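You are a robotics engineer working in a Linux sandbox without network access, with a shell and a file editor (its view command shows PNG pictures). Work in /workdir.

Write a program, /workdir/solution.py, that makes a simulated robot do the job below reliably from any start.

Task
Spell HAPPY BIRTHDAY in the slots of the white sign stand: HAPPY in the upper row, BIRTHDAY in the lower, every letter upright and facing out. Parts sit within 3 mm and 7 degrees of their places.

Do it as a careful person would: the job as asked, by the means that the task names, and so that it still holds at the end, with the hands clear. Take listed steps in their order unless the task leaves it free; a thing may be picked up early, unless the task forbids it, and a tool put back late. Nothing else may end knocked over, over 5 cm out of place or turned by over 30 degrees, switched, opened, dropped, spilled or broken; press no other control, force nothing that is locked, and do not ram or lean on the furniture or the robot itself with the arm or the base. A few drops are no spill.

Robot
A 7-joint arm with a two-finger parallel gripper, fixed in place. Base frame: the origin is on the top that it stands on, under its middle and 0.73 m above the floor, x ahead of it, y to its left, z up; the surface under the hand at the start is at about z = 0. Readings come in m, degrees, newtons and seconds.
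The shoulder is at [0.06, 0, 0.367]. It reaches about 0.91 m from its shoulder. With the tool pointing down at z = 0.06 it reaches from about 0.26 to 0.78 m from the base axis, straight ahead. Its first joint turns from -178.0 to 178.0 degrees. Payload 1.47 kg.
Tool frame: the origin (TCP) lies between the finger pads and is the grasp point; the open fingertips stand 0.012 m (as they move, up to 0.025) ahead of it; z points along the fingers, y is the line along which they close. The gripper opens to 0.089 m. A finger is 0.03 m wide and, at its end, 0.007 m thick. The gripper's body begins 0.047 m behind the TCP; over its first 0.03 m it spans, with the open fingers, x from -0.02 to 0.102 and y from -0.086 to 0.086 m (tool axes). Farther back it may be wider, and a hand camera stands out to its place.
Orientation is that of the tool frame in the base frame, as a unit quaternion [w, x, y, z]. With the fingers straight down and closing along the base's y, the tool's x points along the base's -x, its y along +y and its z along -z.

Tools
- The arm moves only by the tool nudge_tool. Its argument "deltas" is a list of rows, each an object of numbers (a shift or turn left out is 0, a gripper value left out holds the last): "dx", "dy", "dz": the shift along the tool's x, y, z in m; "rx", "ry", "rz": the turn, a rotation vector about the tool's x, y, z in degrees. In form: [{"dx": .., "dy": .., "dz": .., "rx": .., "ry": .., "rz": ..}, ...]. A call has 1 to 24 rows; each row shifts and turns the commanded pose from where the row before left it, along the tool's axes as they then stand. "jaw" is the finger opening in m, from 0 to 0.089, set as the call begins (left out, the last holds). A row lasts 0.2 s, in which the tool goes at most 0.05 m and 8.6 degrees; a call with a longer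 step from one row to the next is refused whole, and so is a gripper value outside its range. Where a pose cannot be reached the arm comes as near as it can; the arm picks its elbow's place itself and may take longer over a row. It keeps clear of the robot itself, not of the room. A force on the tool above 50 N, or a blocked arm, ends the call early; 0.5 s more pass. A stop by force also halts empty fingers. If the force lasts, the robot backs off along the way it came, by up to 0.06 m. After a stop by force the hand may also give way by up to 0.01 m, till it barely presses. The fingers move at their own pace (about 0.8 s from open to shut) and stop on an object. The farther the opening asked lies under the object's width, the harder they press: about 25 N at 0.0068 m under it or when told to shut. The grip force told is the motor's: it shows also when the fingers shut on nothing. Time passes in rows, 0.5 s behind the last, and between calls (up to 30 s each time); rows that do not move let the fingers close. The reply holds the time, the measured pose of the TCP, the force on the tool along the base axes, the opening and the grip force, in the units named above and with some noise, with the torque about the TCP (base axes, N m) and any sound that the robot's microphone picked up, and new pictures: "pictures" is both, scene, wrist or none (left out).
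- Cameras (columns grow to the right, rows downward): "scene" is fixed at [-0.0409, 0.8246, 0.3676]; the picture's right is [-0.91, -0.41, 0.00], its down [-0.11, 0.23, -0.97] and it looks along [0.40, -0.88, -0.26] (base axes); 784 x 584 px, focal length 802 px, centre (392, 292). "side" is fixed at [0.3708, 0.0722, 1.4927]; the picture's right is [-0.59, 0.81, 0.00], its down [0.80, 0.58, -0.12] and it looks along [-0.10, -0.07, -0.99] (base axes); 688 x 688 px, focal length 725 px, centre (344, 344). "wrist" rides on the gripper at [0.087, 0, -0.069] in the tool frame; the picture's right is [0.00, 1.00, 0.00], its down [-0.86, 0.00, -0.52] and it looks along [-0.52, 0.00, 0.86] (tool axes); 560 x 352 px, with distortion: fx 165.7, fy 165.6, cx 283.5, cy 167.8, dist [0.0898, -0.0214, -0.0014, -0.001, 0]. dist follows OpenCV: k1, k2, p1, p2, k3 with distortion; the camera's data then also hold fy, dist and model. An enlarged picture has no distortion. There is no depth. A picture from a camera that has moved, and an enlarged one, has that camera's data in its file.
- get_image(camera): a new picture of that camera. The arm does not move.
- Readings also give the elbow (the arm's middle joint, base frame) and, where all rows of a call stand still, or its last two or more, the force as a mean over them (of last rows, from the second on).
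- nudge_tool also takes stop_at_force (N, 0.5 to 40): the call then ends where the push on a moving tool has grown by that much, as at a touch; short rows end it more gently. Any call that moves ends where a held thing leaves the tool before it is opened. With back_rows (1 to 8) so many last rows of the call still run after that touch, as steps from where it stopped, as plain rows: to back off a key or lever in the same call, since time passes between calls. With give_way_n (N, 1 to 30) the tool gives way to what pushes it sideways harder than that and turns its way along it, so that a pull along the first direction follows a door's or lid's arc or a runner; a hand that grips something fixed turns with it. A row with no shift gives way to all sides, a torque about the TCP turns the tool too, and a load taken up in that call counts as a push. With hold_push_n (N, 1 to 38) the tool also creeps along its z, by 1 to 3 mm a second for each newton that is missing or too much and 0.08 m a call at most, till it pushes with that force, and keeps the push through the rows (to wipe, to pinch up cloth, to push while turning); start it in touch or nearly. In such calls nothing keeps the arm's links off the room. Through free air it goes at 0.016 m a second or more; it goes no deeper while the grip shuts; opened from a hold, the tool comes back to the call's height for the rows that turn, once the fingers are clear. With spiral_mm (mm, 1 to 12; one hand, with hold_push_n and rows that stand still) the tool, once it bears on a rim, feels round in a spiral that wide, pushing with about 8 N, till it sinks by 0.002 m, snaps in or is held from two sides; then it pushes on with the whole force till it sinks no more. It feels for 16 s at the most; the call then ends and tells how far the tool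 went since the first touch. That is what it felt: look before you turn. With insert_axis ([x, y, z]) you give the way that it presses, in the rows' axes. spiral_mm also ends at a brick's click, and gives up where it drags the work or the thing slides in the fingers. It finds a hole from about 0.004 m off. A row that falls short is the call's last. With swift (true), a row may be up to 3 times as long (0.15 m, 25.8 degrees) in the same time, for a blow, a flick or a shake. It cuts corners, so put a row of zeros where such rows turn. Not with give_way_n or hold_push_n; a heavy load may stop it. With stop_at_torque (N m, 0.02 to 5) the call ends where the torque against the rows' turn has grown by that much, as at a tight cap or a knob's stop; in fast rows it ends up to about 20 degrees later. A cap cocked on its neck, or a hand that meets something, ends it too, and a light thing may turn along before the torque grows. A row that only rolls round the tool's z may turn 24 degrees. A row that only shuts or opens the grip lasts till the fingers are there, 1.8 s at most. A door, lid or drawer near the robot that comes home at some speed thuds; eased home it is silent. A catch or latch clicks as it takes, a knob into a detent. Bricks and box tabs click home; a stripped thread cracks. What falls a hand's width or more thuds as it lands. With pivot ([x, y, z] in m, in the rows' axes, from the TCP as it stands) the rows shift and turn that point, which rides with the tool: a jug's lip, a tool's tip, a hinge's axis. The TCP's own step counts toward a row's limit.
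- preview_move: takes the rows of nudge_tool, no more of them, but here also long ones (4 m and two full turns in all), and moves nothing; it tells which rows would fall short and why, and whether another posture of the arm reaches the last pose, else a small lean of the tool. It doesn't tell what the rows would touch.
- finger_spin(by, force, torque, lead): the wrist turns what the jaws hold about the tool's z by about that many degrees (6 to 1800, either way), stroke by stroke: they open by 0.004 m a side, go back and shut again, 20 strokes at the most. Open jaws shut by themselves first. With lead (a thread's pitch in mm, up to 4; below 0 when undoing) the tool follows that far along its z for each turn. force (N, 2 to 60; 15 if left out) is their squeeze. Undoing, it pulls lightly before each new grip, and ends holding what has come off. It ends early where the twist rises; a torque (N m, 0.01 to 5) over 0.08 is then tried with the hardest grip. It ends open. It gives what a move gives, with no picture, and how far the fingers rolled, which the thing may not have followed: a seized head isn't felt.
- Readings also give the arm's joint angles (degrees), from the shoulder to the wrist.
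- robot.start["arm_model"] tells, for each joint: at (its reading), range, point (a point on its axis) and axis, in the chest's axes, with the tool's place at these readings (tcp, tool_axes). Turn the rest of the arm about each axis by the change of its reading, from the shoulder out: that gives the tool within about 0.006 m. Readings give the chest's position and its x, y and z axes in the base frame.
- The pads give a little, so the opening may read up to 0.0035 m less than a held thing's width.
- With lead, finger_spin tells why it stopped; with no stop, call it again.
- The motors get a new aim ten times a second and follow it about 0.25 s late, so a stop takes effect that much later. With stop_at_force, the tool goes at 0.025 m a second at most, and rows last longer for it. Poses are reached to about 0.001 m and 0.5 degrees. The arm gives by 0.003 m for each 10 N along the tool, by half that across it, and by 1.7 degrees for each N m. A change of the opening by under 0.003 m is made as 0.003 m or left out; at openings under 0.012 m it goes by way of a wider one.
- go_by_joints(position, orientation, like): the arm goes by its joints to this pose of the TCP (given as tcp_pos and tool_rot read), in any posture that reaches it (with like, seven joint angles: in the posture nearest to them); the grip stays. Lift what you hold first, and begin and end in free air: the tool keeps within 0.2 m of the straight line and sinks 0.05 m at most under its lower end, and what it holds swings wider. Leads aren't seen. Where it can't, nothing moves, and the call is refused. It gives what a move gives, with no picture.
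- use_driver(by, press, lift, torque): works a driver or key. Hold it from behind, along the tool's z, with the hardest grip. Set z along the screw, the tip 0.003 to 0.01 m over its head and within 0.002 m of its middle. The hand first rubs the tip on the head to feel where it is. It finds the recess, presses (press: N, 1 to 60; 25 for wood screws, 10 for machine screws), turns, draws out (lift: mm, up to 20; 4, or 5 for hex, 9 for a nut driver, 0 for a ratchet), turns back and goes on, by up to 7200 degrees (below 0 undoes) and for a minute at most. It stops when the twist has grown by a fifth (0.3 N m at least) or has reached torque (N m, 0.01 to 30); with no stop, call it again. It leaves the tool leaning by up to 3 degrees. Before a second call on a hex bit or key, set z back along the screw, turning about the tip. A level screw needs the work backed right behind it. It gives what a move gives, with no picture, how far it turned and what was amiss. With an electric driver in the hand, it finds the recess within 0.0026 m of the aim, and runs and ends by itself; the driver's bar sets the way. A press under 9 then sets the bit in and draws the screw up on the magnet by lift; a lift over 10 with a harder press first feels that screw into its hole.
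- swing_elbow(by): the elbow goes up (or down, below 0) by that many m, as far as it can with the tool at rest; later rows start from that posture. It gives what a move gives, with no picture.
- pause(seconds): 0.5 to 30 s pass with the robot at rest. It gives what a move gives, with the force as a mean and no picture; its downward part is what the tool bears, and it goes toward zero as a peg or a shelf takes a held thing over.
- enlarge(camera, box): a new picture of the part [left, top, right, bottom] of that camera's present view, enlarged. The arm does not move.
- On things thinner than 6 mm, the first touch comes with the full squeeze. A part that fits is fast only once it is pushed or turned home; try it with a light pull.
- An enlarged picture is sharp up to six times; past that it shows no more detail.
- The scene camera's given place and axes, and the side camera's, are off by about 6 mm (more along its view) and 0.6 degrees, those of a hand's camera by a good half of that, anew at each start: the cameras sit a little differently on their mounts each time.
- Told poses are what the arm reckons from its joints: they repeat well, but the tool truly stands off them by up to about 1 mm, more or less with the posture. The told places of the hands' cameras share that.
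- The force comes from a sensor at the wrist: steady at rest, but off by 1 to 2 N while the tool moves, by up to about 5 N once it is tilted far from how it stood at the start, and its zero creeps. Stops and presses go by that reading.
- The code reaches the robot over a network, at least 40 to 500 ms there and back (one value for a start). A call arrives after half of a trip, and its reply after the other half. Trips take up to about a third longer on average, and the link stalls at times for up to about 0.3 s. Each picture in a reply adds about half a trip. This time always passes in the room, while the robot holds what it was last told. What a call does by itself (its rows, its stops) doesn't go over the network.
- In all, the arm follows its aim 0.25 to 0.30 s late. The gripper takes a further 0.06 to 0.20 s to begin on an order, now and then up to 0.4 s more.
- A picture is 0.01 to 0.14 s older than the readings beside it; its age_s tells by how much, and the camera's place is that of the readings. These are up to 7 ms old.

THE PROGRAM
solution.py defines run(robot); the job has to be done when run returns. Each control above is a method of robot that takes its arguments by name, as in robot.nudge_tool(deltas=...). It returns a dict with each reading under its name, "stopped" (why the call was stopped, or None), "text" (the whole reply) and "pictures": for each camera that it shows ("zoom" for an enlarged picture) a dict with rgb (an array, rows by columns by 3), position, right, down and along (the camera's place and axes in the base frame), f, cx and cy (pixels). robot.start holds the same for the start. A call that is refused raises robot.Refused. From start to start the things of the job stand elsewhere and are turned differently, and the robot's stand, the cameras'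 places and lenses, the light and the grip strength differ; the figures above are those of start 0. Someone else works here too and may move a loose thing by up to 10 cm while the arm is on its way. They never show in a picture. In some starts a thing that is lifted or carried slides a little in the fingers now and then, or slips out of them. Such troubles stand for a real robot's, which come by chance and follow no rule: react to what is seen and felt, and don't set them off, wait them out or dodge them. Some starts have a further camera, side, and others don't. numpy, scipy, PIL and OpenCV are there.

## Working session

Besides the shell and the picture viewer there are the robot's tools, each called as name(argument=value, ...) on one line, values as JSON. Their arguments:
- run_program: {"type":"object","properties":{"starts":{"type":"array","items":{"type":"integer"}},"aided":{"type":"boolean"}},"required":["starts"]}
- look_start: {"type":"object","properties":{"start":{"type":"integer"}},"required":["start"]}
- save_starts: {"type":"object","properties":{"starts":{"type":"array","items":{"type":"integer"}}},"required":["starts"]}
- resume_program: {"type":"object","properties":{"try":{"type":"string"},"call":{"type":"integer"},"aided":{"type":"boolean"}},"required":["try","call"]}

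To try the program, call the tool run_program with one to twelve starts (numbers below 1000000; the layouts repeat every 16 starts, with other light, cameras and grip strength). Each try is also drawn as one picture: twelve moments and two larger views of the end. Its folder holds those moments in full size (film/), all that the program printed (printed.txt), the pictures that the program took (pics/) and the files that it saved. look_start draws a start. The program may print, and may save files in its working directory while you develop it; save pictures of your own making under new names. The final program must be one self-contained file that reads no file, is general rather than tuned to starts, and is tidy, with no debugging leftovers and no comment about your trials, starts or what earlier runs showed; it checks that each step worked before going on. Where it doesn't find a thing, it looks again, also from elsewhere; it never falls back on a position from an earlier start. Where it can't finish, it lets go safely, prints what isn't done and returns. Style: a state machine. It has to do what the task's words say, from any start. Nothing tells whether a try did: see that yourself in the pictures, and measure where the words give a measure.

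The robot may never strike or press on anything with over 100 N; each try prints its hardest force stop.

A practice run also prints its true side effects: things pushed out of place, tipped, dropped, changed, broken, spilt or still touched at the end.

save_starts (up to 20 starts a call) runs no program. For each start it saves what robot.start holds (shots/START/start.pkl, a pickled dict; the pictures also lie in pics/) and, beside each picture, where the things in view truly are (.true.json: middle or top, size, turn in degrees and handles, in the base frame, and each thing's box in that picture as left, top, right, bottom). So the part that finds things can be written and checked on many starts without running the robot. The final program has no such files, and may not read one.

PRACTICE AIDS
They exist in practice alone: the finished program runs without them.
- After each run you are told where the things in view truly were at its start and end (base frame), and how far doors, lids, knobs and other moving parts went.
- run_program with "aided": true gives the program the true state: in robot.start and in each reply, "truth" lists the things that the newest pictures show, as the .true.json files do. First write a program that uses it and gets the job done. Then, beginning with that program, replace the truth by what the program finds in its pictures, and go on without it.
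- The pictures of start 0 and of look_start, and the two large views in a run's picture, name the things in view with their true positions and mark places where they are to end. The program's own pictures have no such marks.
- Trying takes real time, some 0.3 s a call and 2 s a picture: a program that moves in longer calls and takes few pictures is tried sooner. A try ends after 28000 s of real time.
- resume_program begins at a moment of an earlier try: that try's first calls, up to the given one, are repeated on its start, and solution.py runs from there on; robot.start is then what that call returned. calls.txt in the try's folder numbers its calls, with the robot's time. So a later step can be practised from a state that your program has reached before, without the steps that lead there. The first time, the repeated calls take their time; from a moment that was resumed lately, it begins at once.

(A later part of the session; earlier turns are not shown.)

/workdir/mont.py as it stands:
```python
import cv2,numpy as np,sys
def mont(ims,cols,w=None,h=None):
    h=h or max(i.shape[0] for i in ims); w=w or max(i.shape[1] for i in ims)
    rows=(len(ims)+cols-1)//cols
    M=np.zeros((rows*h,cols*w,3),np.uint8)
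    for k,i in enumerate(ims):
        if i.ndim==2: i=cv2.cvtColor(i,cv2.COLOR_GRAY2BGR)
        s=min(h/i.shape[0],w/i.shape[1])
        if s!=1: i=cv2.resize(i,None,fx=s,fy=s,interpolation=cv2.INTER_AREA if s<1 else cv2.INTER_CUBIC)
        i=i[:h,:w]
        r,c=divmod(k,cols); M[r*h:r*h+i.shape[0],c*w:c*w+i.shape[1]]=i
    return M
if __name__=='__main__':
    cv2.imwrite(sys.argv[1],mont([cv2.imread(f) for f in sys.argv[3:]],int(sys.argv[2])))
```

View /workdir/v/a.png

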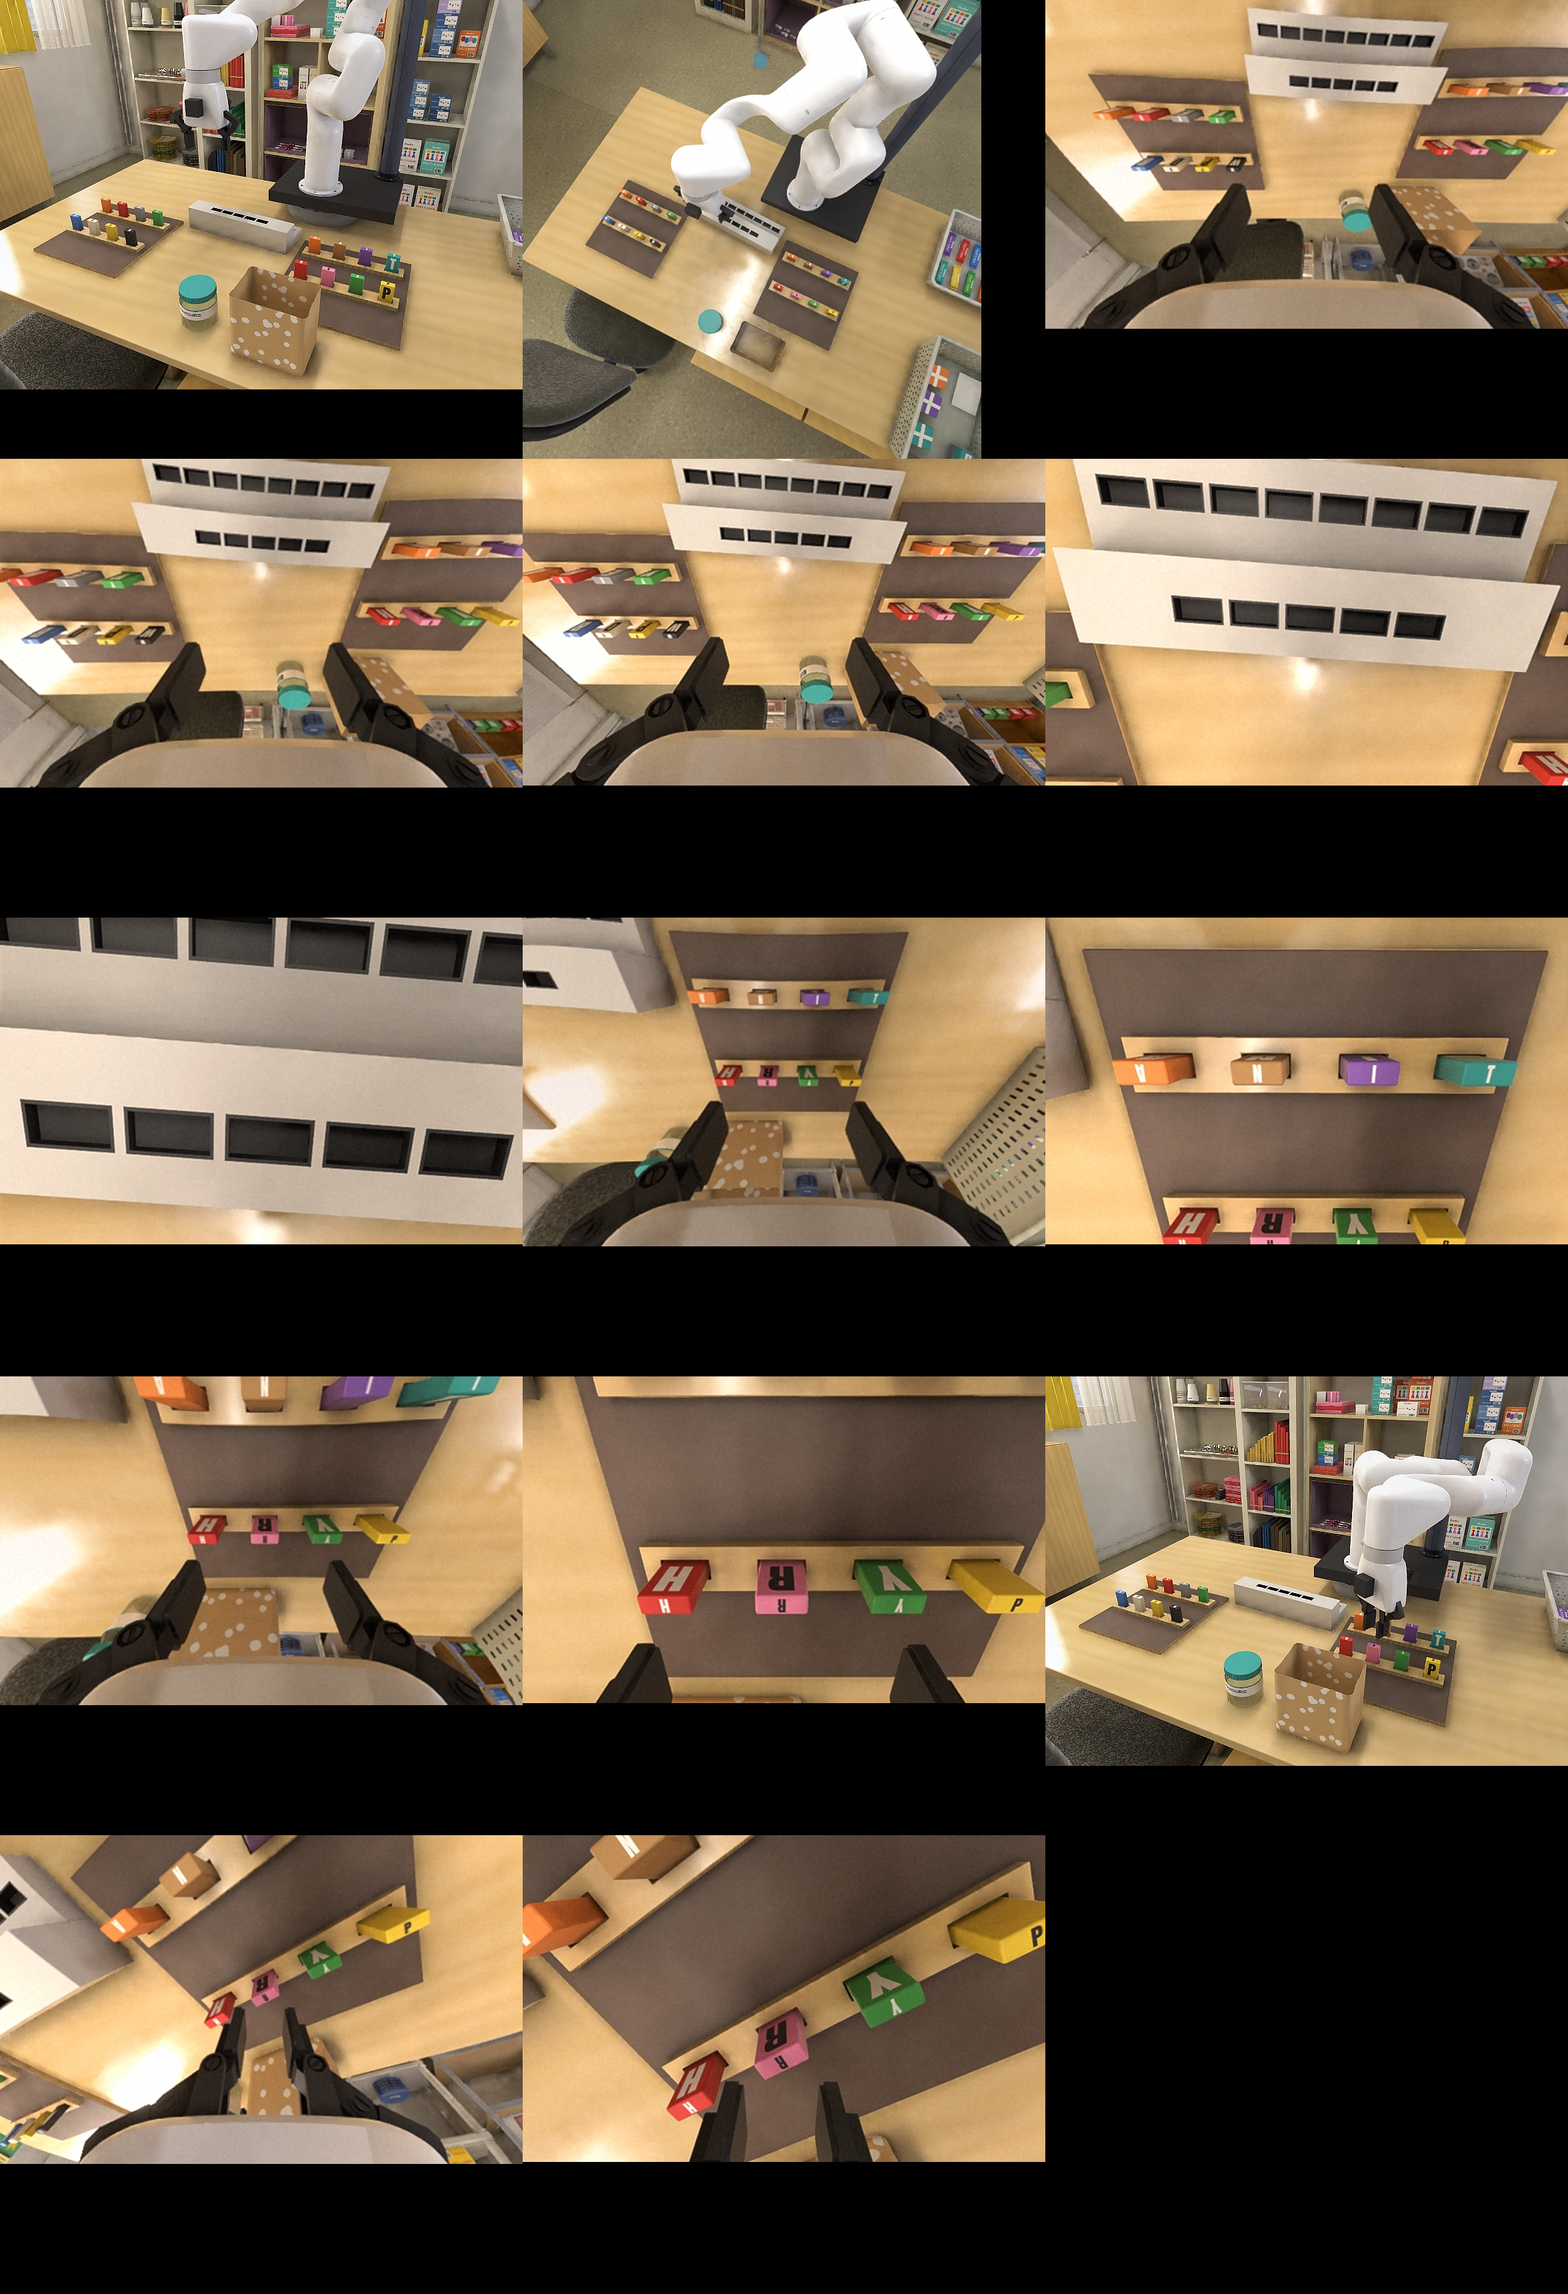

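```bash
cd /workdir; cat > geo.py <<'E'
import numpy as np, cv2, json, pickle, glob
from mont import mont
def load(f):
    c=json.load(open(f[:-4]+'.json')); c={k:(np.array(v) if isinstance(v,list) else v) for k,v in c.items()}
    c['rgb']=cv2.imread(f)[:,:,::-1].copy(); return c
def proj(c,P):
    d=np.asarray(P,float)-c['position']; z=d@c['along']; x=d@c['right']/z; y=d@c['down']/z
    if 'dist' in c:
        k1,k2,p1,p2,k3=c['dist']; r2=x*x+y*y; g=1+k1*r2+k2*r2*r2
        x,y=x*g+2*p1*x*y+p2*(r2+2*x*x), y*g+p1*(r2+2*y*y)+2*p2*x*y
    return np.stack([c['cx']+c['f']*x,c['cy']+c.get('fy',c['f'])*y],-1)
def ortho(c,z,x0,x1,y0,y1,res):
    X,Y=np.meshgrid(np.arange(x0,x1,res),np.arange(y0,y1,res),indexing='ij')
    uv=proj(c,np.stack([X,Y,X*0+z],-1)).astype(np.float32)
    return cv2.remap(c['rgb'],uv[...,0],uv[...,1],cv2.INTER_LINEAR)
E
python3 - <<'E'
from geo import *
ims=[]
for s in [3,6,13,14,2,11]:
    c=load(f'shots/{s}/pics/000_side.png')
    o=ortho(c,0.10,-0.3,0.3,-0.3,0.3,0.001)[:,:,::-1].copy()
    for k in range(0,600,50):
        cv2.line(o,(k,0),(k,600),(0,255,0) if k!=300 else (0,0,255),1); cv2.line(o,(0,k),(600,k),(0,255,0) if k!=300 else (0,0,255),1)
    ims.append(o)
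cv2.imwrite('v/a.png',mont(ims,3,500,500))
E
python3 - <<'E'
import pickle,numpy as np
from scipy.spatial.transform import Rotation as R
for s in [0,4,9]:
    m=pickle.load(open(f'/workdir/shots/{s}/start.pkl','rb'))['arm_model']
    P=np.array(m['point']);A=np.array(m['axis']);q=np.radians(m['at']);tcp=np.array(m['tcp']);T=np.array(m['tool_axes'])
    for i in range(7):
        r=R.from_rotvec(-q[i]*A[i]/np.linalg.norm(A[i])).as_matrix()
        P[i+1:]=(P[i+1:]-P[i])@r.T+P[i];A[i+1:]=A[i+1:]@r.T;tcp=r@(tcp-P[i])+P[i];T=T@r.T
    print(P.round(4).tolist(),A.round(3).tolist(),tcp.round(4),T.round(3).tolist(),m['range'])
E
```

```text
[[0.06, 0.0, 0.0], [0.06, 0.0, 0.0], [0.06, 0.0, 0.2931], [0.1125, -0.0, 0.293], [0.035, -0.0001, 0.6356], [0.035, -0.0001, 0.6356], [-0.0411, -0.0001, 0.7326]] [[0.0, 0.0, 1.0], [-0.0, 1.0, 0.0], [0.0, -0.0, 1.0], [-0.0, 1.0, 0.0], [-0.0, -0.0, 1.0], [-0.0, 1.0, 0.0], [0.0, -0.0, 1.0]] [-4.100e-02 -2.000e-04  8.824e-01] [[-1.0, -0.0, 0.0], [0.0, -1.0, -0.0], [0.0, -0.0, 1.0]] [[-175.0, 175.0], [-116.0, 118.0], [-175.0, 175.0], [-3.0, 181.0], [-175.0, 175.0], [-95.0, 178.0], [-175.0, 175.0]]
[[0.06, 0.0, 0.0], [0.06, 0.0, 0.0], [0.0601, -0.0, 0.293], [0.1126, -0.0, 0.293], [0.0352, -0.0, 0.6356], [0.0352, -0.0, 0.6356], [-0.0407, -0.0, 0.7326]] [[0.0, 0.0, 1.0], [0.0, 1.0, 0.0], [0.0, -0.0, 1.0], [-0.0, 1.0, 0.0], [0.0, -0.0, 1.0], [-0.0, 1.0, 0.0], [0.0, -0.0, 1.0]] [-0.0407 -0.      0.8824] [[-1.0, 0.0, 0.0], [-0.0, -1.0, -0.0], [0.0, -0.0, 1.0]] [[-175.0, 175.0], [-116.0, 118.0], [-175.0, 175.0], [-3.0, 181.0], [-175.0, 175.0], [-95.0, 178.0], [-175.0, 175.0]]
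[[0.06, 0.0, 0.0], [0.06, 0.0, 0.0], [0.06, -0.0, 0.293], [0.1124, -0.0001, 0.293], [0.035, -0.0, 0.6356], [0.035, -0.0, 0.6356], [-0.041, -0.0001, 0.7326]] [[0.0, 0.0, 1.0], [-0.0, 1.0, 0.0], [0.0, -0.0, 1.0], [-0.0, 1.0, 0.0], [0.0, 0.0, 1.0], [-0.0, 1.0, -0.0], [0.0, 0.0, 1.0]] [-4.090e-02 -1.000e-04  8.824e-01] [[-1.0, -0.0, 0.0], [0.0, -1.0, 0.0], [0.0, 0.0, 1.0]] [[-175.0, 175.0], [-116.0, 118.0], [-175.0, 175.0], [-3.0, 181.0], [-175.0, 175.0], [-95.0, 178.0], [-175.0, 175.0]]
```

View /workdir/v/a.png

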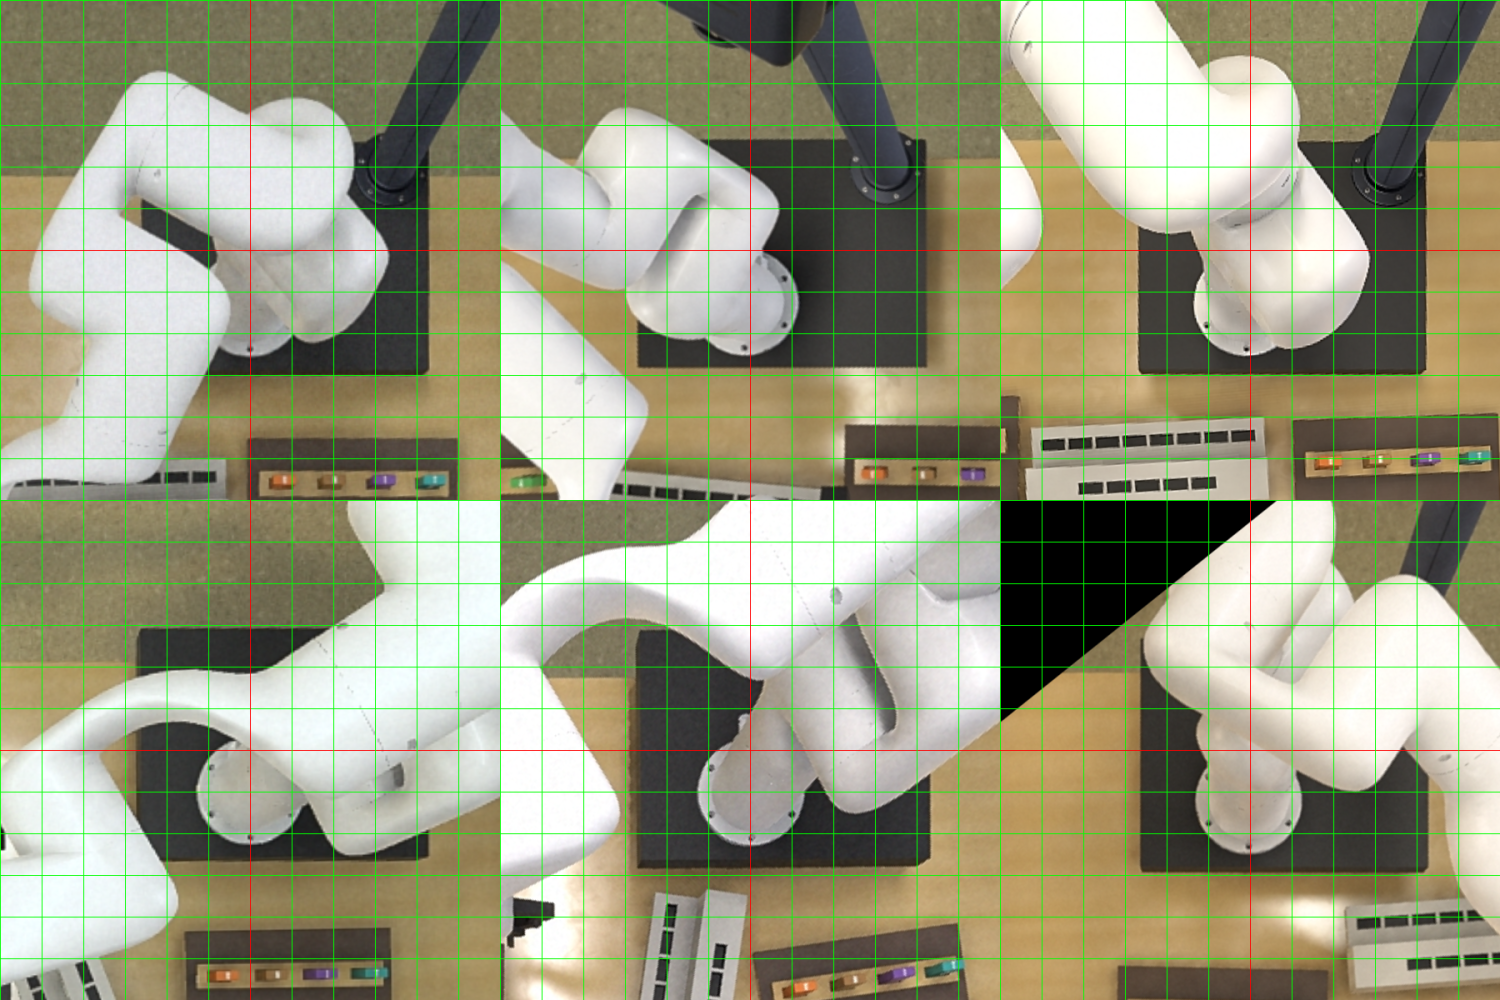

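```bash
cd /workdir; cat > kin.py <<'E'
import numpy as np
from scipy.spatial.transform import Rotation as Rot
SH=np.array([0.06,0,0.367]);E0=np.array([0.0525,0,0.293]);F0=np.array([-0.0775,0,0.3426]);H0=np.array([-0.076,0,0.247]);T0=np.diag([-1.,-1,1])
LIM=np.array([[-175,175],[-116,118],[-175,175],[-3,181],[-175,175],[-95,178],[-175,175.]])
def rz(a):
    a=np.asarray(a,float);c,s,o,l=np.cos(a),np.sin(a),a*0,a*0+1
    return np.moveaxis(np.array([[c,-s,o],[s,c,o],[o,o,l]]),(0,1),(-2,-1))
def ry(a):
    a=np.asarray(a,float);c,s,o,l=np.cos(a),np.sin(a),a*0,a*0+1
    return np.moveaxis(np.array([[c,o,s],[o,l,o],[-s,o,c]]),(0,1),(-2,-1))
def fk(q):
    q=np.radians(np.asarray(q,float)).T
    R3=rz(q[0])@ry(q[1])@rz(q[2]);R4=R3@ry(q[3]);R6=R4@rz(q[4])@ry(q[5])
    e=SH+R3@E0;w=e+R4@F0
    return e,w,w+R6@H0,R6@rz(q[6])@T0
def ik(p,R,q7=None):
    q7=np.radians(np.arange(-174,174.1,1.0) if q7 is None else q7)
    R6=R@T0@rz(-q7);W=p-SH-R6@H0
    a,b=np.linalg.norm(E0),np.linalg.norm(F0)
    with np.errstate(invalid='ignore'):
        q4=np.arctan2(E0[0],E0[2])-np.arctan2(F0[0],F0[2])+np.arccos(((W**2).sum(1)-a*a-b*b)/(2*a*b))
        v4=ry(-q4)@E0+F0;v6=np.einsum('nji,nj->ni',R6,W)
        s=np.arcsin(-v6[:,1]/v4[:,0])
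    out=[]
    for q5 in (s,np.pi-s):
        q6=np.arctan2(v4[:,0]*np.cos(q5),v4[:,2])-np.arctan2(v6[:,0],v6[:,2])
        R3=R6@ry(-q6)@rz(-q5)@ry(-q4)
        for g in (1,-1):
            q2=g*np.arccos(np.clip(R3[:,2,2],-1,1));q1=np.arctan2(g*R3[:,1,2],g*R3[:,0,2]);q3=np.arctan2(g*R3[:,2,1],-g*R3[:,2,0])
            out.append(np.stack([q1,q2,q3,q4,q5,q6,q7],1))
    Q=np.degrees(np.concatenate(out));Q=Q[np.isfinite(Q).all(1)]
    Q=(Q-LIM.mean(1)+180)%360-180+LIM.mean(1)
    return Q[((Q>LIM[:,0])&(Q<LIM[:,1])).all(1)]
def down(yaw):
    c,s=np.cos(np.radians(yaw)),np.sin(np.radians(yaw))
    return np.array([[c,s,0],[s,-c,0],[0,0,-1.]])
def Rq(q): return Rot.from_quat([q[1],q[2],q[3],q[0]]).as_matrix()
def qR(R): return np.roll(Rot.from_matrix(R).as_quat(),1).tolist()
E
python3 - <<'E'
from kin import *
np.set_printoptions(suppress=True,precision=3,linewidth=200)
print(fk([6.25, 3.18, -22.72, 124.73, 1.57, 52.32, 162.64]))
for p,yaw in [((0.2,-0.047,0.062),86),((0.2,-0.047,0.062),-94),((0.19,-0.078,0.062),-8),((0.2,-0.047,0.12),86)]:
    Q=ik(np.array(p),down(yaw),np.arange(-170,171,10.))
    e,w,t,R=fk(Q); print(p,yaw,len(Q),np.abs(t-p).max())
    for q,ee,ww in zip(Q,e,w):
        if ee[2]>0.4 and abs(q[2])<100: print('  ',q.round(),ee,ww,round(np.hypot(ww[0]-0.06,ww[1]),3))
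for r in [0.7,0.72,0.73,0.75,0.77,0.785]:
    for tilt in range(0,40,2):
        if len(ik(np.array([0.06+r,0,0.10]),down(0)@ry(np.radians(tilt)))): print(r,tilt);break
E
```

```text
(array([ 0.126, -0.013,  0.657]), array([ 0.431, -0.106,  0.509]), array([ 0.504, -0.129,  0.262]), array([[-1.   ,  0.001,  0.001],
       [ 0.001,  1.   ,  0.   ],
       [-0.001,  0.   , -1.   ]]))
(0.2, -0.047, 0.062) 86 49 4.440892098500626e-16
   [ -82.   46.   76.  178.   77.  -45. -170.] [ 0.141 -0.21   0.562] [0.192 0.029 0.309] 0.135
   [ -76.   26.   77.  181.   75.  -26. -160.] [ 0.143 -0.12   0.626] [0.179 0.026 0.309] 0.122
   [ 44.  43. -76. 179. -77. -43. -40.] [0.247 0.11  0.571] [ 0.147 -0.102  0.309] 0.134
   [ 52.  72. -72. 176. -73. -71. -30.] [0.273 0.194 0.442] [ 0.158 -0.11   0.309] 0.147
   [  91.   18.  -72.  178.  103.   17. -170.] [0.108 0.104 0.642] [0.192 0.029 0.309] 0.135
   [ 107.   41.  -76.  181.  105.   41. -160.] [0.049 0.207 0.581] [0.179 0.026 0.309] 0.122
   [-130.   19.   73.  179. -103.   19.  -40.] [ 0.028 -0.117  0.639] [ 0.147 -0.102  0.309] 0.134
   [ -99.    8.   48.  176. -107.    6.  -30.] [ 0.087 -0.082  0.652] [ 0.158 -0.11   0.309] 0.147
   [ -58.    7.   10.  174. -113.    1.  -20.] [ 0.113 -0.066  0.652] [ 0.169 -0.116  0.309] 0.16
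   [ -36.    8.   -8.  172. -120.   -1.  -10.] [ 0.128 -0.059  0.651] [ 0.182 -0.121  0.309] 0.171
   [ -27.    9.  -14.  170. -128.   -3.    0.] [ 0.138 -0.055  0.649] [ 0.195 -0.123  0.309] 0.182
   [ -23.   10.  -16.  168. -135.   -4.   10.] [ 0.145 -0.052  0.647] [ 0.208 -0.123  0.309] 0.192
   [ -21.   10.  -15.  167. -142.   -4.   20.] [ 0.151 -0.05   0.646] [ 0.221 -0.12   0.309] 0.201
   [ -20.   11.  -13.  165. -149.   -5.   30.] [ 0.156 -0.048  0.645] [ 0.233 -0.115  0.309] 0.208
   [ -19.   11.  -11.  164. -156.   -5.   40.] [ 0.159 -0.045  0.644] [ 0.245 -0.108  0.309] 0.214
   [ -19.   12.   -8.  163. -163.   -5.   50.] [ 0.163 -0.043  0.643] [ 0.255 -0.1    0.309] 0.219
   [ -19.   12.   -5.  163. -169.   -6.   60.] [ 0.165 -0.04   0.643] [ 0.263 -0.089  0.309] 0.222
   [-18.  12.   5. 163. 170.  -6.  90.] [ 0.168 -0.031  0.643] [ 0.276 -0.052  0.309] 0.222
   [-18.  12.   8. 163. 163.  -5. 100.] [ 0.168 -0.028  0.643] [ 0.276 -0.039  0.309] 0.219
   [-18.  12.  10. 164. 156.  -5. 110.] [ 0.167 -0.024  0.644] [ 0.273 -0.026  0.309] 0.215
   [-17.  11.  13. 165. 149.  -5. 120.] [ 0.165 -0.02   0.645] [ 0.268 -0.014  0.309] 0.209
   [-16.  10.  15. 166. 142.  -4. 130.] [ 0.163 -0.016  0.646] [ 0.261 -0.002  0.309] 0.201
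   [-14.  10.  16. 168. 135.  -4. 140.] [ 0.16  -0.01   0.647] [0.253 0.008 0.309] 0.193
   [-10.   9.  15. 170. 128.  -3. 150.] [ 0.156 -0.004  0.649] [0.242 0.016 0.309] 0.183
   [ -2.   8.   9. 172. 121.  -1. 160.] [0.151 0.005 0.651] [0.231 0.022 0.309] 0.172
   [ 18.   7.  -8. 174. 114.   1. 170.] [0.143 0.019 0.652] [0.218 0.027 0.309] 0.161
(0.2, -0.047, 0.062) -94 51 5.828670879282072e-16
   [-90.  75.  72. 176.  73. -73.   0.] [ 0.109 -0.287  0.429] [0.205 0.029 0.309] 0.148
   [-82.  46.  76. 178.  77. -45.  10.] [ 0.141 -0.21   0.562] [0.192 0.029 0.309] 0.135
   [-76.  26.  77. 181.  75. -26.  20.] [ 0.143 -0.12   0.626] [0.179 0.026 0.309] 0.122
   [ 44.  43. -76. 179. -77. -43. 140.] [0.247 0.11  0.571] [ 0.147 -0.102  0.309] 0.134
   [ 52.  72. -72. 176. -73. -71. 150.] [0.273 0.194 0.442] [ 0.158 -0.11   0.309] 0.147
   [ -23.   10.  -16.  168. -135.   -4. -170.] [ 0.145 -0.052  0.647] [ 0.208 -0.123  0.309] 0.192
   [ -21.   10.  -15.  167. -142.   -4. -160.] [ 0.151 -0.05   0.646] [ 0.221 -0.12   0.309] 0.201
   [ -20.   11.  -13.  165. -149.   -5. -150.] [ 0.156 -0.048  0.645] [ 0.233 -0.115  0.309] 0.208
   [ -19.   11.  -11.  164. -156.   -5. -140.] [ 0.159 -0.045  0.644] [ 0.245 -0.108  0.309] 0.214
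   [ -19.   12.   -8.  163. -163.   -5. -130.] [ 0.163 -0.043  0.643] [ 0.255 -0.1    0.309] 0.219
   [ -19.   12.   -5.  163. -169.   -6. -120.] [ 0.165 -0.04   0.643] [ 0.263 -0.089  0.309] 0.222
   [-18.  12.   5. 163. 170.  -6. -90.] [ 0.168 -0.031  0.643] [ 0.276 -0.052  0.309] 0.222
   [-18.  12.   8. 163. 163.  -5. -80.] [ 0.168 -0.028  0.643] [ 0.276 -0.039  0.309] 0.219
   [-18.  12.  10. 164. 156.  -5. -70.] [ 0.167 -0.024  0.644] [ 0.273 -0.026  0.309] 0.215
   [-17.  11.  13. 165. 149.  -5. -60.] [ 0.165 -0.02   0.645] [ 0.268 -0.014  0.309] 0.209
   [-16.  10.  15. 166. 142.  -4. -50.] [ 0.163 -0.016  0.646] [ 0.261 -0.002  0.309] 0.201
   [-14.  10.  16. 168. 135.  -4. -40.] [ 0.16  -0.01   0.647] [0.253 0.008 0.309] 0.193
   [-10.   9.  15. 170. 128.  -3. -30.] [ 0.156 -0.004  0.649] [0.242 0.016 0.309] 0.183
   [ -2.   8.   9. 172. 121.  -1. -20.] [0.151 0.005 0.651] [0.231 0.022 0.309] 0.172
   [ 18.   7.  -8. 174. 114.   1. -10.] [0.143 0.019 0.652] [0.218 0.027 0.309] 0.161
   [ 58.   8. -45. 176. 107.   6.   0.] [0.132 0.045 0.652] [0.205 0.029 0.309] 0.148
   [ 91.  18. -72. 178. 103.  17.  10.] [0.108 0.104 0.642] [0.192 0.029 0.309] 0.135
   [107.  41. -76. 181. 105.  41.  20.] [0.049 0.207 0.581] [0.179 0.026 0.309] 0.122
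   [-130.   19.   73.  179. -103.   19.  140.] [ 0.028 -0.117  0.639] [ 0.147 -0.102  0.309] 0.134
   [ -99.    8.   48.  176. -107.    6.  150.] [ 0.087 -0.082  0.652] [ 0.158 -0.11   0.309] 0.147
   [ -58.    7.   10.  174. -113.    1.  160.] [ 0.113 -0.066  0.652] [ 0.169 -0.116  0.309] 0.16
   [ -36.    8.   -8.  172. -120.   -1.  170.] [ 0.128 -0.059  0.651] [ 0.182 -0.121  0.309] 0.171
(0.19, -0.078, 0.062) -8 58 5.551115123125783e-16
   [-103.   77.   72.  175.   73.  -76. -100.] [ 0.042 -0.293  0.416] [ 0.213 -0.006  0.309] 0.154
   [-95.  47.  75. 177.  78. -46. -90.] [ 0.093 -0.227  0.557] [ 0.201 -0.003  0.309] 0.141
   [-88.  25.  76. 180.  77. -25. -80.] [ 0.117 -0.134  0.627] [ 0.187 -0.002  0.309] 0.127
   [ 24.  20. -76. 181. -74. -21.  30.] [0.185 0.    0.637] [ 0.12  -0.106  0.309] 0.122
   [ 29.  36. -76. 178. -78. -36.  40.] [0.245 0.046 0.596] [ 0.126 -0.118  0.309] 0.135
   [ 38.  65. -73. 176. -75. -64.  50.] [0.306 0.127 0.477] [ 0.134 -0.129  0.309] 0.148
   [ -31.   12.   11.  163.  157.   -6. -170.] [ 0.16  -0.049  0.643] [ 0.266 -0.075  0.309] 0.219
   [ -31.   12.   13.  164.  150.   -5. -160.] [ 0.16  -0.045  0.644] [ 0.264 -0.062  0.309] 0.214
   [ -30.   11.   16.  165.  143.   -5. -150.] [ 0.158 -0.041  0.645] [ 0.26  -0.05   0.309] 0.206
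   [ -29.   10.   17.  167.  136.   -4. -140.] [ 0.157 -0.035  0.646] [ 0.254 -0.038  0.309] 0.198
   [ -26.    9.   17.  169.  129.   -4. -130.] [ 0.154 -0.029  0.648] [ 0.246 -0.027  0.309] 0.188
   [ -21.    8.   14.  171.  121.   -2. -120.] [ 0.151 -0.02   0.65 ] [ 0.237 -0.018  0.309] 0.178
   [  -6.    7.    2.  173.  114.   -0. -110.] [ 0.147 -0.007  0.651] [ 0.226 -0.011  0.309] 0.166
   [  30.    7.  -31.  175.  107.    4. -100.] [0.143 0.017 0.652] [ 0.213 -0.006  0.309] 0.154
   [ 72.  15. -68. 177. 102.  14. -90.] [0.135 0.074 0.645] [ 0.201 -0.003  0.309] 0.141
   [ 92.  38. -76. 180. 103.  38. -80.] [0.105 0.191 0.59 ] [ 0.187 -0.002  0.309] 0.127
   [-159.   50.   75.  181. -106.   50.   30.] [-0.14  -0.131  0.545] [ 0.12  -0.106  0.309] 0.122
   [-144.   22.   74.  178. -102.   22.   40.] [-0.011 -0.114  0.633] [ 0.126 -0.118  0.309] 0.135
   [-112.    9.   49.  176. -105.    7.   50.] [ 0.068 -0.087  0.652] [ 0.134 -0.129  0.309] 0.148
   [ -67.    7.    8.  174. -111.    1.   60.] [ 0.1   -0.076  0.652] [ 0.143 -0.138  0.309] 0.161
   [ -46.    8.  -11.  172. -118.   -2.   70.] [ 0.116 -0.072  0.65 ] [ 0.154 -0.145  0.309] 0.173
   [ -37.    9.  -17.  170. -126.   -3.   80.] [ 0.127 -0.07   0.649] [ 0.167 -0.15   0.309] 0.184
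   [ -34.   10.  -18.  168. -133.   -4.   90.] [ 0.134 -0.069  0.647] [ 0.179 -0.153  0.309] 0.194
   [ -32.   11.  -16.  166. -140.   -5.  100.] [ 0.14  -0.068  0.646] [ 0.193 -0.154  0.309] 0.203
   [ -31.   11.  -14.  165. -147.   -5.  110.] [ 0.145 -0.067  0.644] [ 0.206 -0.152  0.309] 0.211
   [ -31.   12.  -12.  163. -154.   -6.  120.] [ 0.149 -0.066  0.643] [ 0.218 -0.148  0.309] 0.217
   [ -31.   12.   -9.  163. -161.   -6.  130.] [ 0.152 -0.065  0.643] [ 0.23  -0.142  0.309] 0.222
   [ -31.   12.   -6.  162. -168.   -6.  140.] [ 0.155 -0.063  0.642] [ 0.241 -0.134  0.309] 0.225
   [-31.  12.   4. 162. 171.  -6. 170.] [ 0.16  -0.056  0.642] [ 0.262 -0.101  0.309] 0.226
(0.2, -0.047, 0.12) 86 36 4.440892098500626e-16
   [  61.   60.  -99.  176. -102.  -60.  -20.] [0.224 0.194 0.522] [ 0.169 -0.116  0.367] 0.16
   [-119.  -60.   81.  176. -102.  -60.  -20.] [0.224 0.194 0.522] [ 0.169 -0.116  0.367] 0.16
   [-113.  -38.   73.  174. -114.  -41.  -10.] [0.173 0.136 0.606] [ 0.182 -0.121  0.367] 0.171
   [-109.  -28.   69.  172. -124.  -32.    0.] [0.146 0.1   0.634] [ 0.195 -0.123  0.367] 0.182
   [-105.  -22.   67.  170. -132.  -28.   10.] [0.129 0.075 0.647] [ 0.208 -0.123  0.367] 0.192
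   [-101.  -17.   65.  168. -140.  -25.   20.] [0.119 0.056 0.653] [ 0.221 -0.12   0.367] 0.201
   [ -96.  -13.   63.  167. -148.  -23.   30.] [0.111 0.04  0.657] [ 0.233 -0.115  0.367] 0.208
   [ -90.  -10.   60.  166. -155.  -22.   40.] [0.106 0.027 0.66 ] [ 0.245 -0.108  0.367] 0.214
   [ -82.   -8.   55.  165. -162.  -21.   50.] [0.101 0.015 0.661] [ 0.255 -0.1    0.367] 0.219
   [ -68.   -5.   44.  164. -169.  -20.   60.] [0.098 0.004 0.662] [ 0.263 -0.089  0.367] 0.222
   [ 29.  -5. -42. 164. 170. -20.  90.] [ 0.088 -0.025  0.662] [ 0.276 -0.052  0.367] 0.222
   [ 44.  -7. -54. 165. 163. -21. 100.] [ 0.084 -0.036  0.661] [ 0.276 -0.039  0.367] 0.219
   [ 53. -10. -60. 165. 156. -21. 110.] [ 0.081 -0.048  0.66 ] [ 0.273 -0.026  0.367] 0.215
   [ 58. -13. -63. 167. 148. -23. 120.] [ 0.077 -0.062  0.658] [ 0.268 -0.014  0.367] 0.209
   [ 63. -17. -65. 168. 141. -24. 130.] [ 0.074 -0.078  0.654] [ 0.261 -0.002  0.367] 0.201
   [ 67. -21. -66. 170. 133. -27. 140.] [ 0.07  -0.1    0.647] [0.253 0.008 0.367] 0.193
   [ 71. -28. -69. 171. 125. -32. 150.] [ 0.068 -0.129  0.635] [0.242 0.016 0.367] 0.183
   [ 76. -37. -72. 174. 115. -40. 160.] [ 0.068 -0.172  0.61 ] [0.231 0.022 0.367] 0.172
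   [ 81. -57. -79. 176. 103. -58. 170.] [ 0.073 -0.245  0.536] [0.218 0.027 0.367] 0.161
0.7 0
0.72 0
0.73 2
0.75 8
0.77 12
0.785 16
```

```bash
cd /workdir; cat > ex_common.py <<'E'

import pickle,time
np.set_printoptions(suppress=True,precision=4,linewidth=200)
class X:
    def __init__(s,robot): s.robot=robot; s.r=robot.start; s.log=[]
    def rows(s,p,R,step=0.045):
        r=s.r; p0=np.array(r['tcp_pos']); R0=Rq(r['tool_rot'])
        rv=Rot.from_matrix(R0.T@R).as_rotvec()
        n=int(max(1,np.ceil(np.linalg.norm(p-p0)/step),np.ceil(np.degrees(np.linalg.norm(rv))/8)))
        out=[];Rc=R0
        for i in range(n):
            d=Rc.T@(p-p0)/n; w=np.degrees(rv)/n
            out.append(dict(dx=d[0],dy=d[1],dz=d[2],rx=w[0],ry=w[1],rz=w[2])); Rc=Rc@Rot.from_rotvec(rv/n).as_matrix()
        return out
    def rep(s,tag,p,R,t):
        r=s.r
        print(tag,np.array(p),'err mm',((np.array(r['tcp_pos'])-p)*1000).round(1),'deg',np.degrees(Rot.from_matrix(R.T@Rq(r['tool_rot'])).as_rotvec()).round(1),r['joint angles'],'F',r['ft_force'],'g',r['grip_width'],r['grip_force'],'t',r['time_s'],round(time.time()-t,1),r['stopped'],[l for l in r['text'].split('\n') if ': [' not in l and not l.startswith(('time_s','grip_'))])
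    def go(s,p,R,step=0.045,**k):
        t=time.time(); p=np.array(p,float)
        s.r=s.robot.nudge_tool(deltas=s.rows(p,R,step),**k); s.rep('GO',p,R,t); s.log.append(s.r)
    def jump(s,p,R,like=None):
        t=time.time(); p=np.array(p,float)
        if like is None:
            Q=ik(p,R); e,w,_,_=fk(Q)
            c=np.abs(Q[:,2])*0.5+np.abs(Q[:,4])*0.3+np.abs(Q[:,0])*0.1+5*np.maximum(0,12-np.minimum(Q-LIM[:,0],LIM[:,1]-Q)).sum(1)
            like=Q[c.argmin()]
        try:
            s.r=s.robot.go_by_joints(position=p.tolist(),orientation=qR(R),like=[float(a) for a in like]); print('like',np.round(like)); s.rep('JUMP',p,R,t); return True
        except s.robot.Refused as e: print('REFUSED',p,np.round(like),e); return False
    def zoom(s,box,cam='wrist'):
        r=s.robot.enlarge(camera=cam,box=[float(b) for b in box]); s.log.append(r); return r
    def img(s,cam='wrist'):
        r=s.robot.get_image(camera=cam); s.log.append(r); return r
    def zoom_at(s,P,half):
        p=np.array(s.r['tcp_pos']);R=Rq(s.r['tool_rot'])
        d=R.T@(np.array(P)-p)-[0.087,0,-0.069]
        z=d@[-0.5165,0,0.8563];u=283.5+165.7*d[1]/z;v=167.8+165.7*(d@[-0.8563,0,-0.5165])/z
        w=165.7*half/z;h=w*0.625
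        return s.zoom([max(0,u-w),max(0,v-h),min(560,u+w),min(352,v+h)])
    def save(s): pickle.dump(s.log,open('log.pkl','wb'))
E
cat > ex.py <<'E'
def run(robot):
    x=X(robot)
    x.go(x.r['tcp_pos'],down(180),jaw=0.02)
    C=np.array([0.219,-0.168,0.05])
    for p,yaw in [((0.30,-0.2,0.2),-94),((0.30,-0.2,0.2),0),((0.30,-0.2,0.2),86),((0.30,-0.2,0.2),170),((0.2,-0.3,0.2),-60),((0.33,-0.1,0.16),30),((0.12,-0.3,0.16),-130)]:
        if x.jump(p,down(yaw)):
            x.img(); x.zoom_at(C,0.17)
    p=np.array([0.2,-0.047,0.13])
    for yaw,q7 in [(86,20),(86,50),(86,120),(-94,-60),(-94,-140)]:
        Q=ik(p,down(yaw),[q7]); Q=Q[np.abs(Q[:,0]+18).argsort()]
        x.jump((0.30,-0.2,0.25),down(-30))
        if x.jump(p+[0,0,0.06],down(yaw),Q[0]):
            x.go(p,down(yaw),step=0.02)
            print(robot.preview_move(deltas=x.rows(p-[0,0,0.068],down(yaw),0.01))['text'])
            x.go(p-[0,0,0.03],down(yaw),step=0.01,stop_at_force=5)
            x.zoom_at(p-[0,0,0.1],0.08)
            x.go(p-[0,0,0.066],down(yaw),step=0.01,stop_at_force=5,pictures='scene')
            x.go(p+[0,0,0.06],down(yaw),step=0.03)
    x.save()
E
cat kin.py ex_common.py ex.py > solution.py
```

```text
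(no output)
```

run_program(starts=[4])

```text
start 4: the program ran to its end; ended at 71 s after 50 calls; force stops 0; side effects: none; picture: runs/004_start4/film.png
truly, at the start (base frame, m): sign stand middle [0.219, -0.168, 0.033], turned -94.0 degrees; letter tile middle [0.31, -0.515, 0.035], turned -91.0 degrees; letter tile middle [0.265, 0.047, 0.035], turned -90.0 degrees; letter tile middle [0.375, 0.233, 0.035], turned 90.0 degrees; letter tile middle [0.42, -0.454, 0.035], turned -91.0 degrees; letter tile middle [0.311, -0.391, 0.035], turned -91.0 degrees; letter tile middle [0.419, -0.578, 0.035], turned -91.0 degrees; letter tile middle [0.265, 0.171, 0.035], turned -90.0 degrees; letter tile middle [0.375, 0.109, 0.035], turned -90.0 degrees; letter tile middle [0.265, 0.233, 0.035], turned 90.0 degrees; letter tile middle [0.375, 0.047, 0.035], turned -90.0 degrees; letter tile middle [0.42, -0.516, 0.035], turned -91.0 degrees; letter tile middle [0.309, -0.577, 0.035], turned -91.0 degrees; letter tile middle [0.375, 0.171, 0.035], turned -90.0 degrees; spare letter middle [0.421, -0.392, 0.035], turned -91.0 degrees; spare letter middle [0.31, -0.453, 0.035], turned -91.0 degrees
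truly, at the end (base frame, m): sign stand middle [0.219, -0.168, 0.033], turned -94.0 degrees; letter tile middle [0.31, -0.515, 0.035], turned -91.0 degrees; letter tile middle [0.265, 0.047, 0.035], turned -90.0 degrees; letter tile middle [0.375, 0.233, 0.035], turned 90.0 degrees; letter tile middle [0.42, -0.454, 0.035], turned -91.0 degrees; letter tile middle [0.311, -0.391, 0.035], turned -91.0 degrees; letter tile middle [0.419, -0.578, 0.035], turned -91.0 degrees; letter tile middle [0.265, 0.171, 0.035], turned -90.0 degrees; letter tile middle [0.375, 0.109, 0.035], turned -90.0 degrees; letter tile middle [0.265, 0.233, 0.035], turned 90.0 degrees; letter tile middle [0.375, 0.047, 0.035], turned -90.0 degrees; letter tile middle [0.42, -0.516, 0.035], turned -91.0 degrees; letter tile middle [0.309, -0.577, 0.035], turned -91.0 degrees; letter tile middle [0.375, 0.171, 0.035], turned -90.0 degrees; spare letter middle [0.265, 0.109, 0.035], turned -90.0 degrees; left letter board middle [0.345, 0.14, 0.01], turned -90.0 degrees
0.  -0.1 -0.1] deg [-0.1  0.1  0.1] [51.4, -14.7, -56.1, 166.1, 150.3, -25.3, -62.4] F [-0.3, -0.3, -0.2] g 0.02 0.2 t 50.4 0.7 None []
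would fall short: row 7 (row 7: the arm can't take that pose from this posture; short by 0.006 m and 0.0 degrees; another posture of the arm reaches the last pose)
GO [ 0.2   -0.047  0.1  ] err mm [ 0.5  0.8 -0.2] deg [ 0.   0.  -0.4] [85.1, -7.7, -90.5, 165.9, 151.1, -16.0, -63.8] F [0.0, -0.3, -0.6] g 0.02 0.0 t 52.5 1.1 None []
GO [ 0.2   -0.047  0.064] err mm [-0.5  0.3 -0.7] deg [-0.1 -0.2  0.1] [159.9, -10.0, -160.2, 167.2, 138.7, -4.6, -45.3] F [-0.5, -0.3, 0.0] g 0.02 0.0 t 55.4 2.3 None []
GO [ 0.2   -0.047  0.19 ] err mm [ 0.1 -0.2  0.2] deg [-0.1  0.1 -0.1] [37.1, -28.7, -39.7, 163.8, 152.8, -42.5, -64.3] F [0.0, -0.1, -0.1] g 0.02 0.0 t 58.1 1.5 None []
like [-40. -25.   0. 155.   0.  51. -10.]
JUMP [ 0.3  -0.2   0.25] err mm [-0.3 -0.2 -0.6] deg [0.  0.1 0. ] [-39.7, -25.3, -0.2, 154.8, 0.0, 50.4, -9.9] F [-0.2, -0.1, -0.4] g 0.02 0.1 t 61.9 2.0 None []
like [ -83.  -13.   53.  165. -155.  -24. -140.]
JUMP [ 0.2   -0.047  0.19 ] err mm [-0.3  0.4 -0.5] deg [-0.1 -0.1 -0.3] [-69.1, -26.6, 36.5, 163.4, -156.1, -41.2, -140.3] F [-0.3, 0.1, -0.3] g 0.02 0.0 t 65.8 2.2 None []
GO [ 0.2   -0.047  0.13 ] err mm [0.3 0.1 0.1] deg [-0.1 -0.1 -0. ] [-76.0, -10.4, 48.2, 164.7, -160.3, -23.7, -132.5] F [-0.4, 0.3, 0.0] g 0.02 0.1 t 67.0 0.7 None []
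would fall short: row 3, 4, 5, 6, 7 (row 3: joint 5 at its end (1 is at the shoulder); short by 0.01 m and 0.0 degrees; another posture of the arm reaches the last pose)
GO [ 0.2   -0.047  0.1  ] err mm [-0.1 -0.6 29.1] deg [-0.1  0.1 -0. ] [-76.2, -10.2, 48.4, 164.7, -160.6, -23.3, -132.2] F [-0.2, -0.1, -0.3] g 0.02 0.1 t 68.0 0.5 stopped in row 2: the arm was blocked (arm near the robot's body); the commanded pose is now the measured one ['stops so far: 1', "stopped in row 2: the arm was blocked (arm near the robot's body); the commanded pose is now the measured one"]
GO [ 0.2   -0.047  0.064] err mm [ 0.5 -0.9 46.6] deg [ 0.  0. -0.] [-77.6, -1.9, 56.4, 163.6, -174.8, -17.6, -112.2] F [-0.3, -0.1, 0.0] g 0.02 0.1 t 69.9 1.9 None ['out of reach, approached as far as the arm can: row 3 (row 3: joint 5 at its end (1 is at the shoulder); short by 0.009 m and 0.0 degrees)', 'stops so far: 1']
GO [ 0.2   -0.047  0.19 ] err mm [-0.9  0.6  0. ] deg [ 0.1  0.1 -0. ] [-65.0, -25.8, 33.9, 163.3, -158.2, -40.5, -136.7] F [-0.2, 0.0, -0.5] g 0.02 0.1 t 71.2 0.9 None ['stops so far: 1']
```

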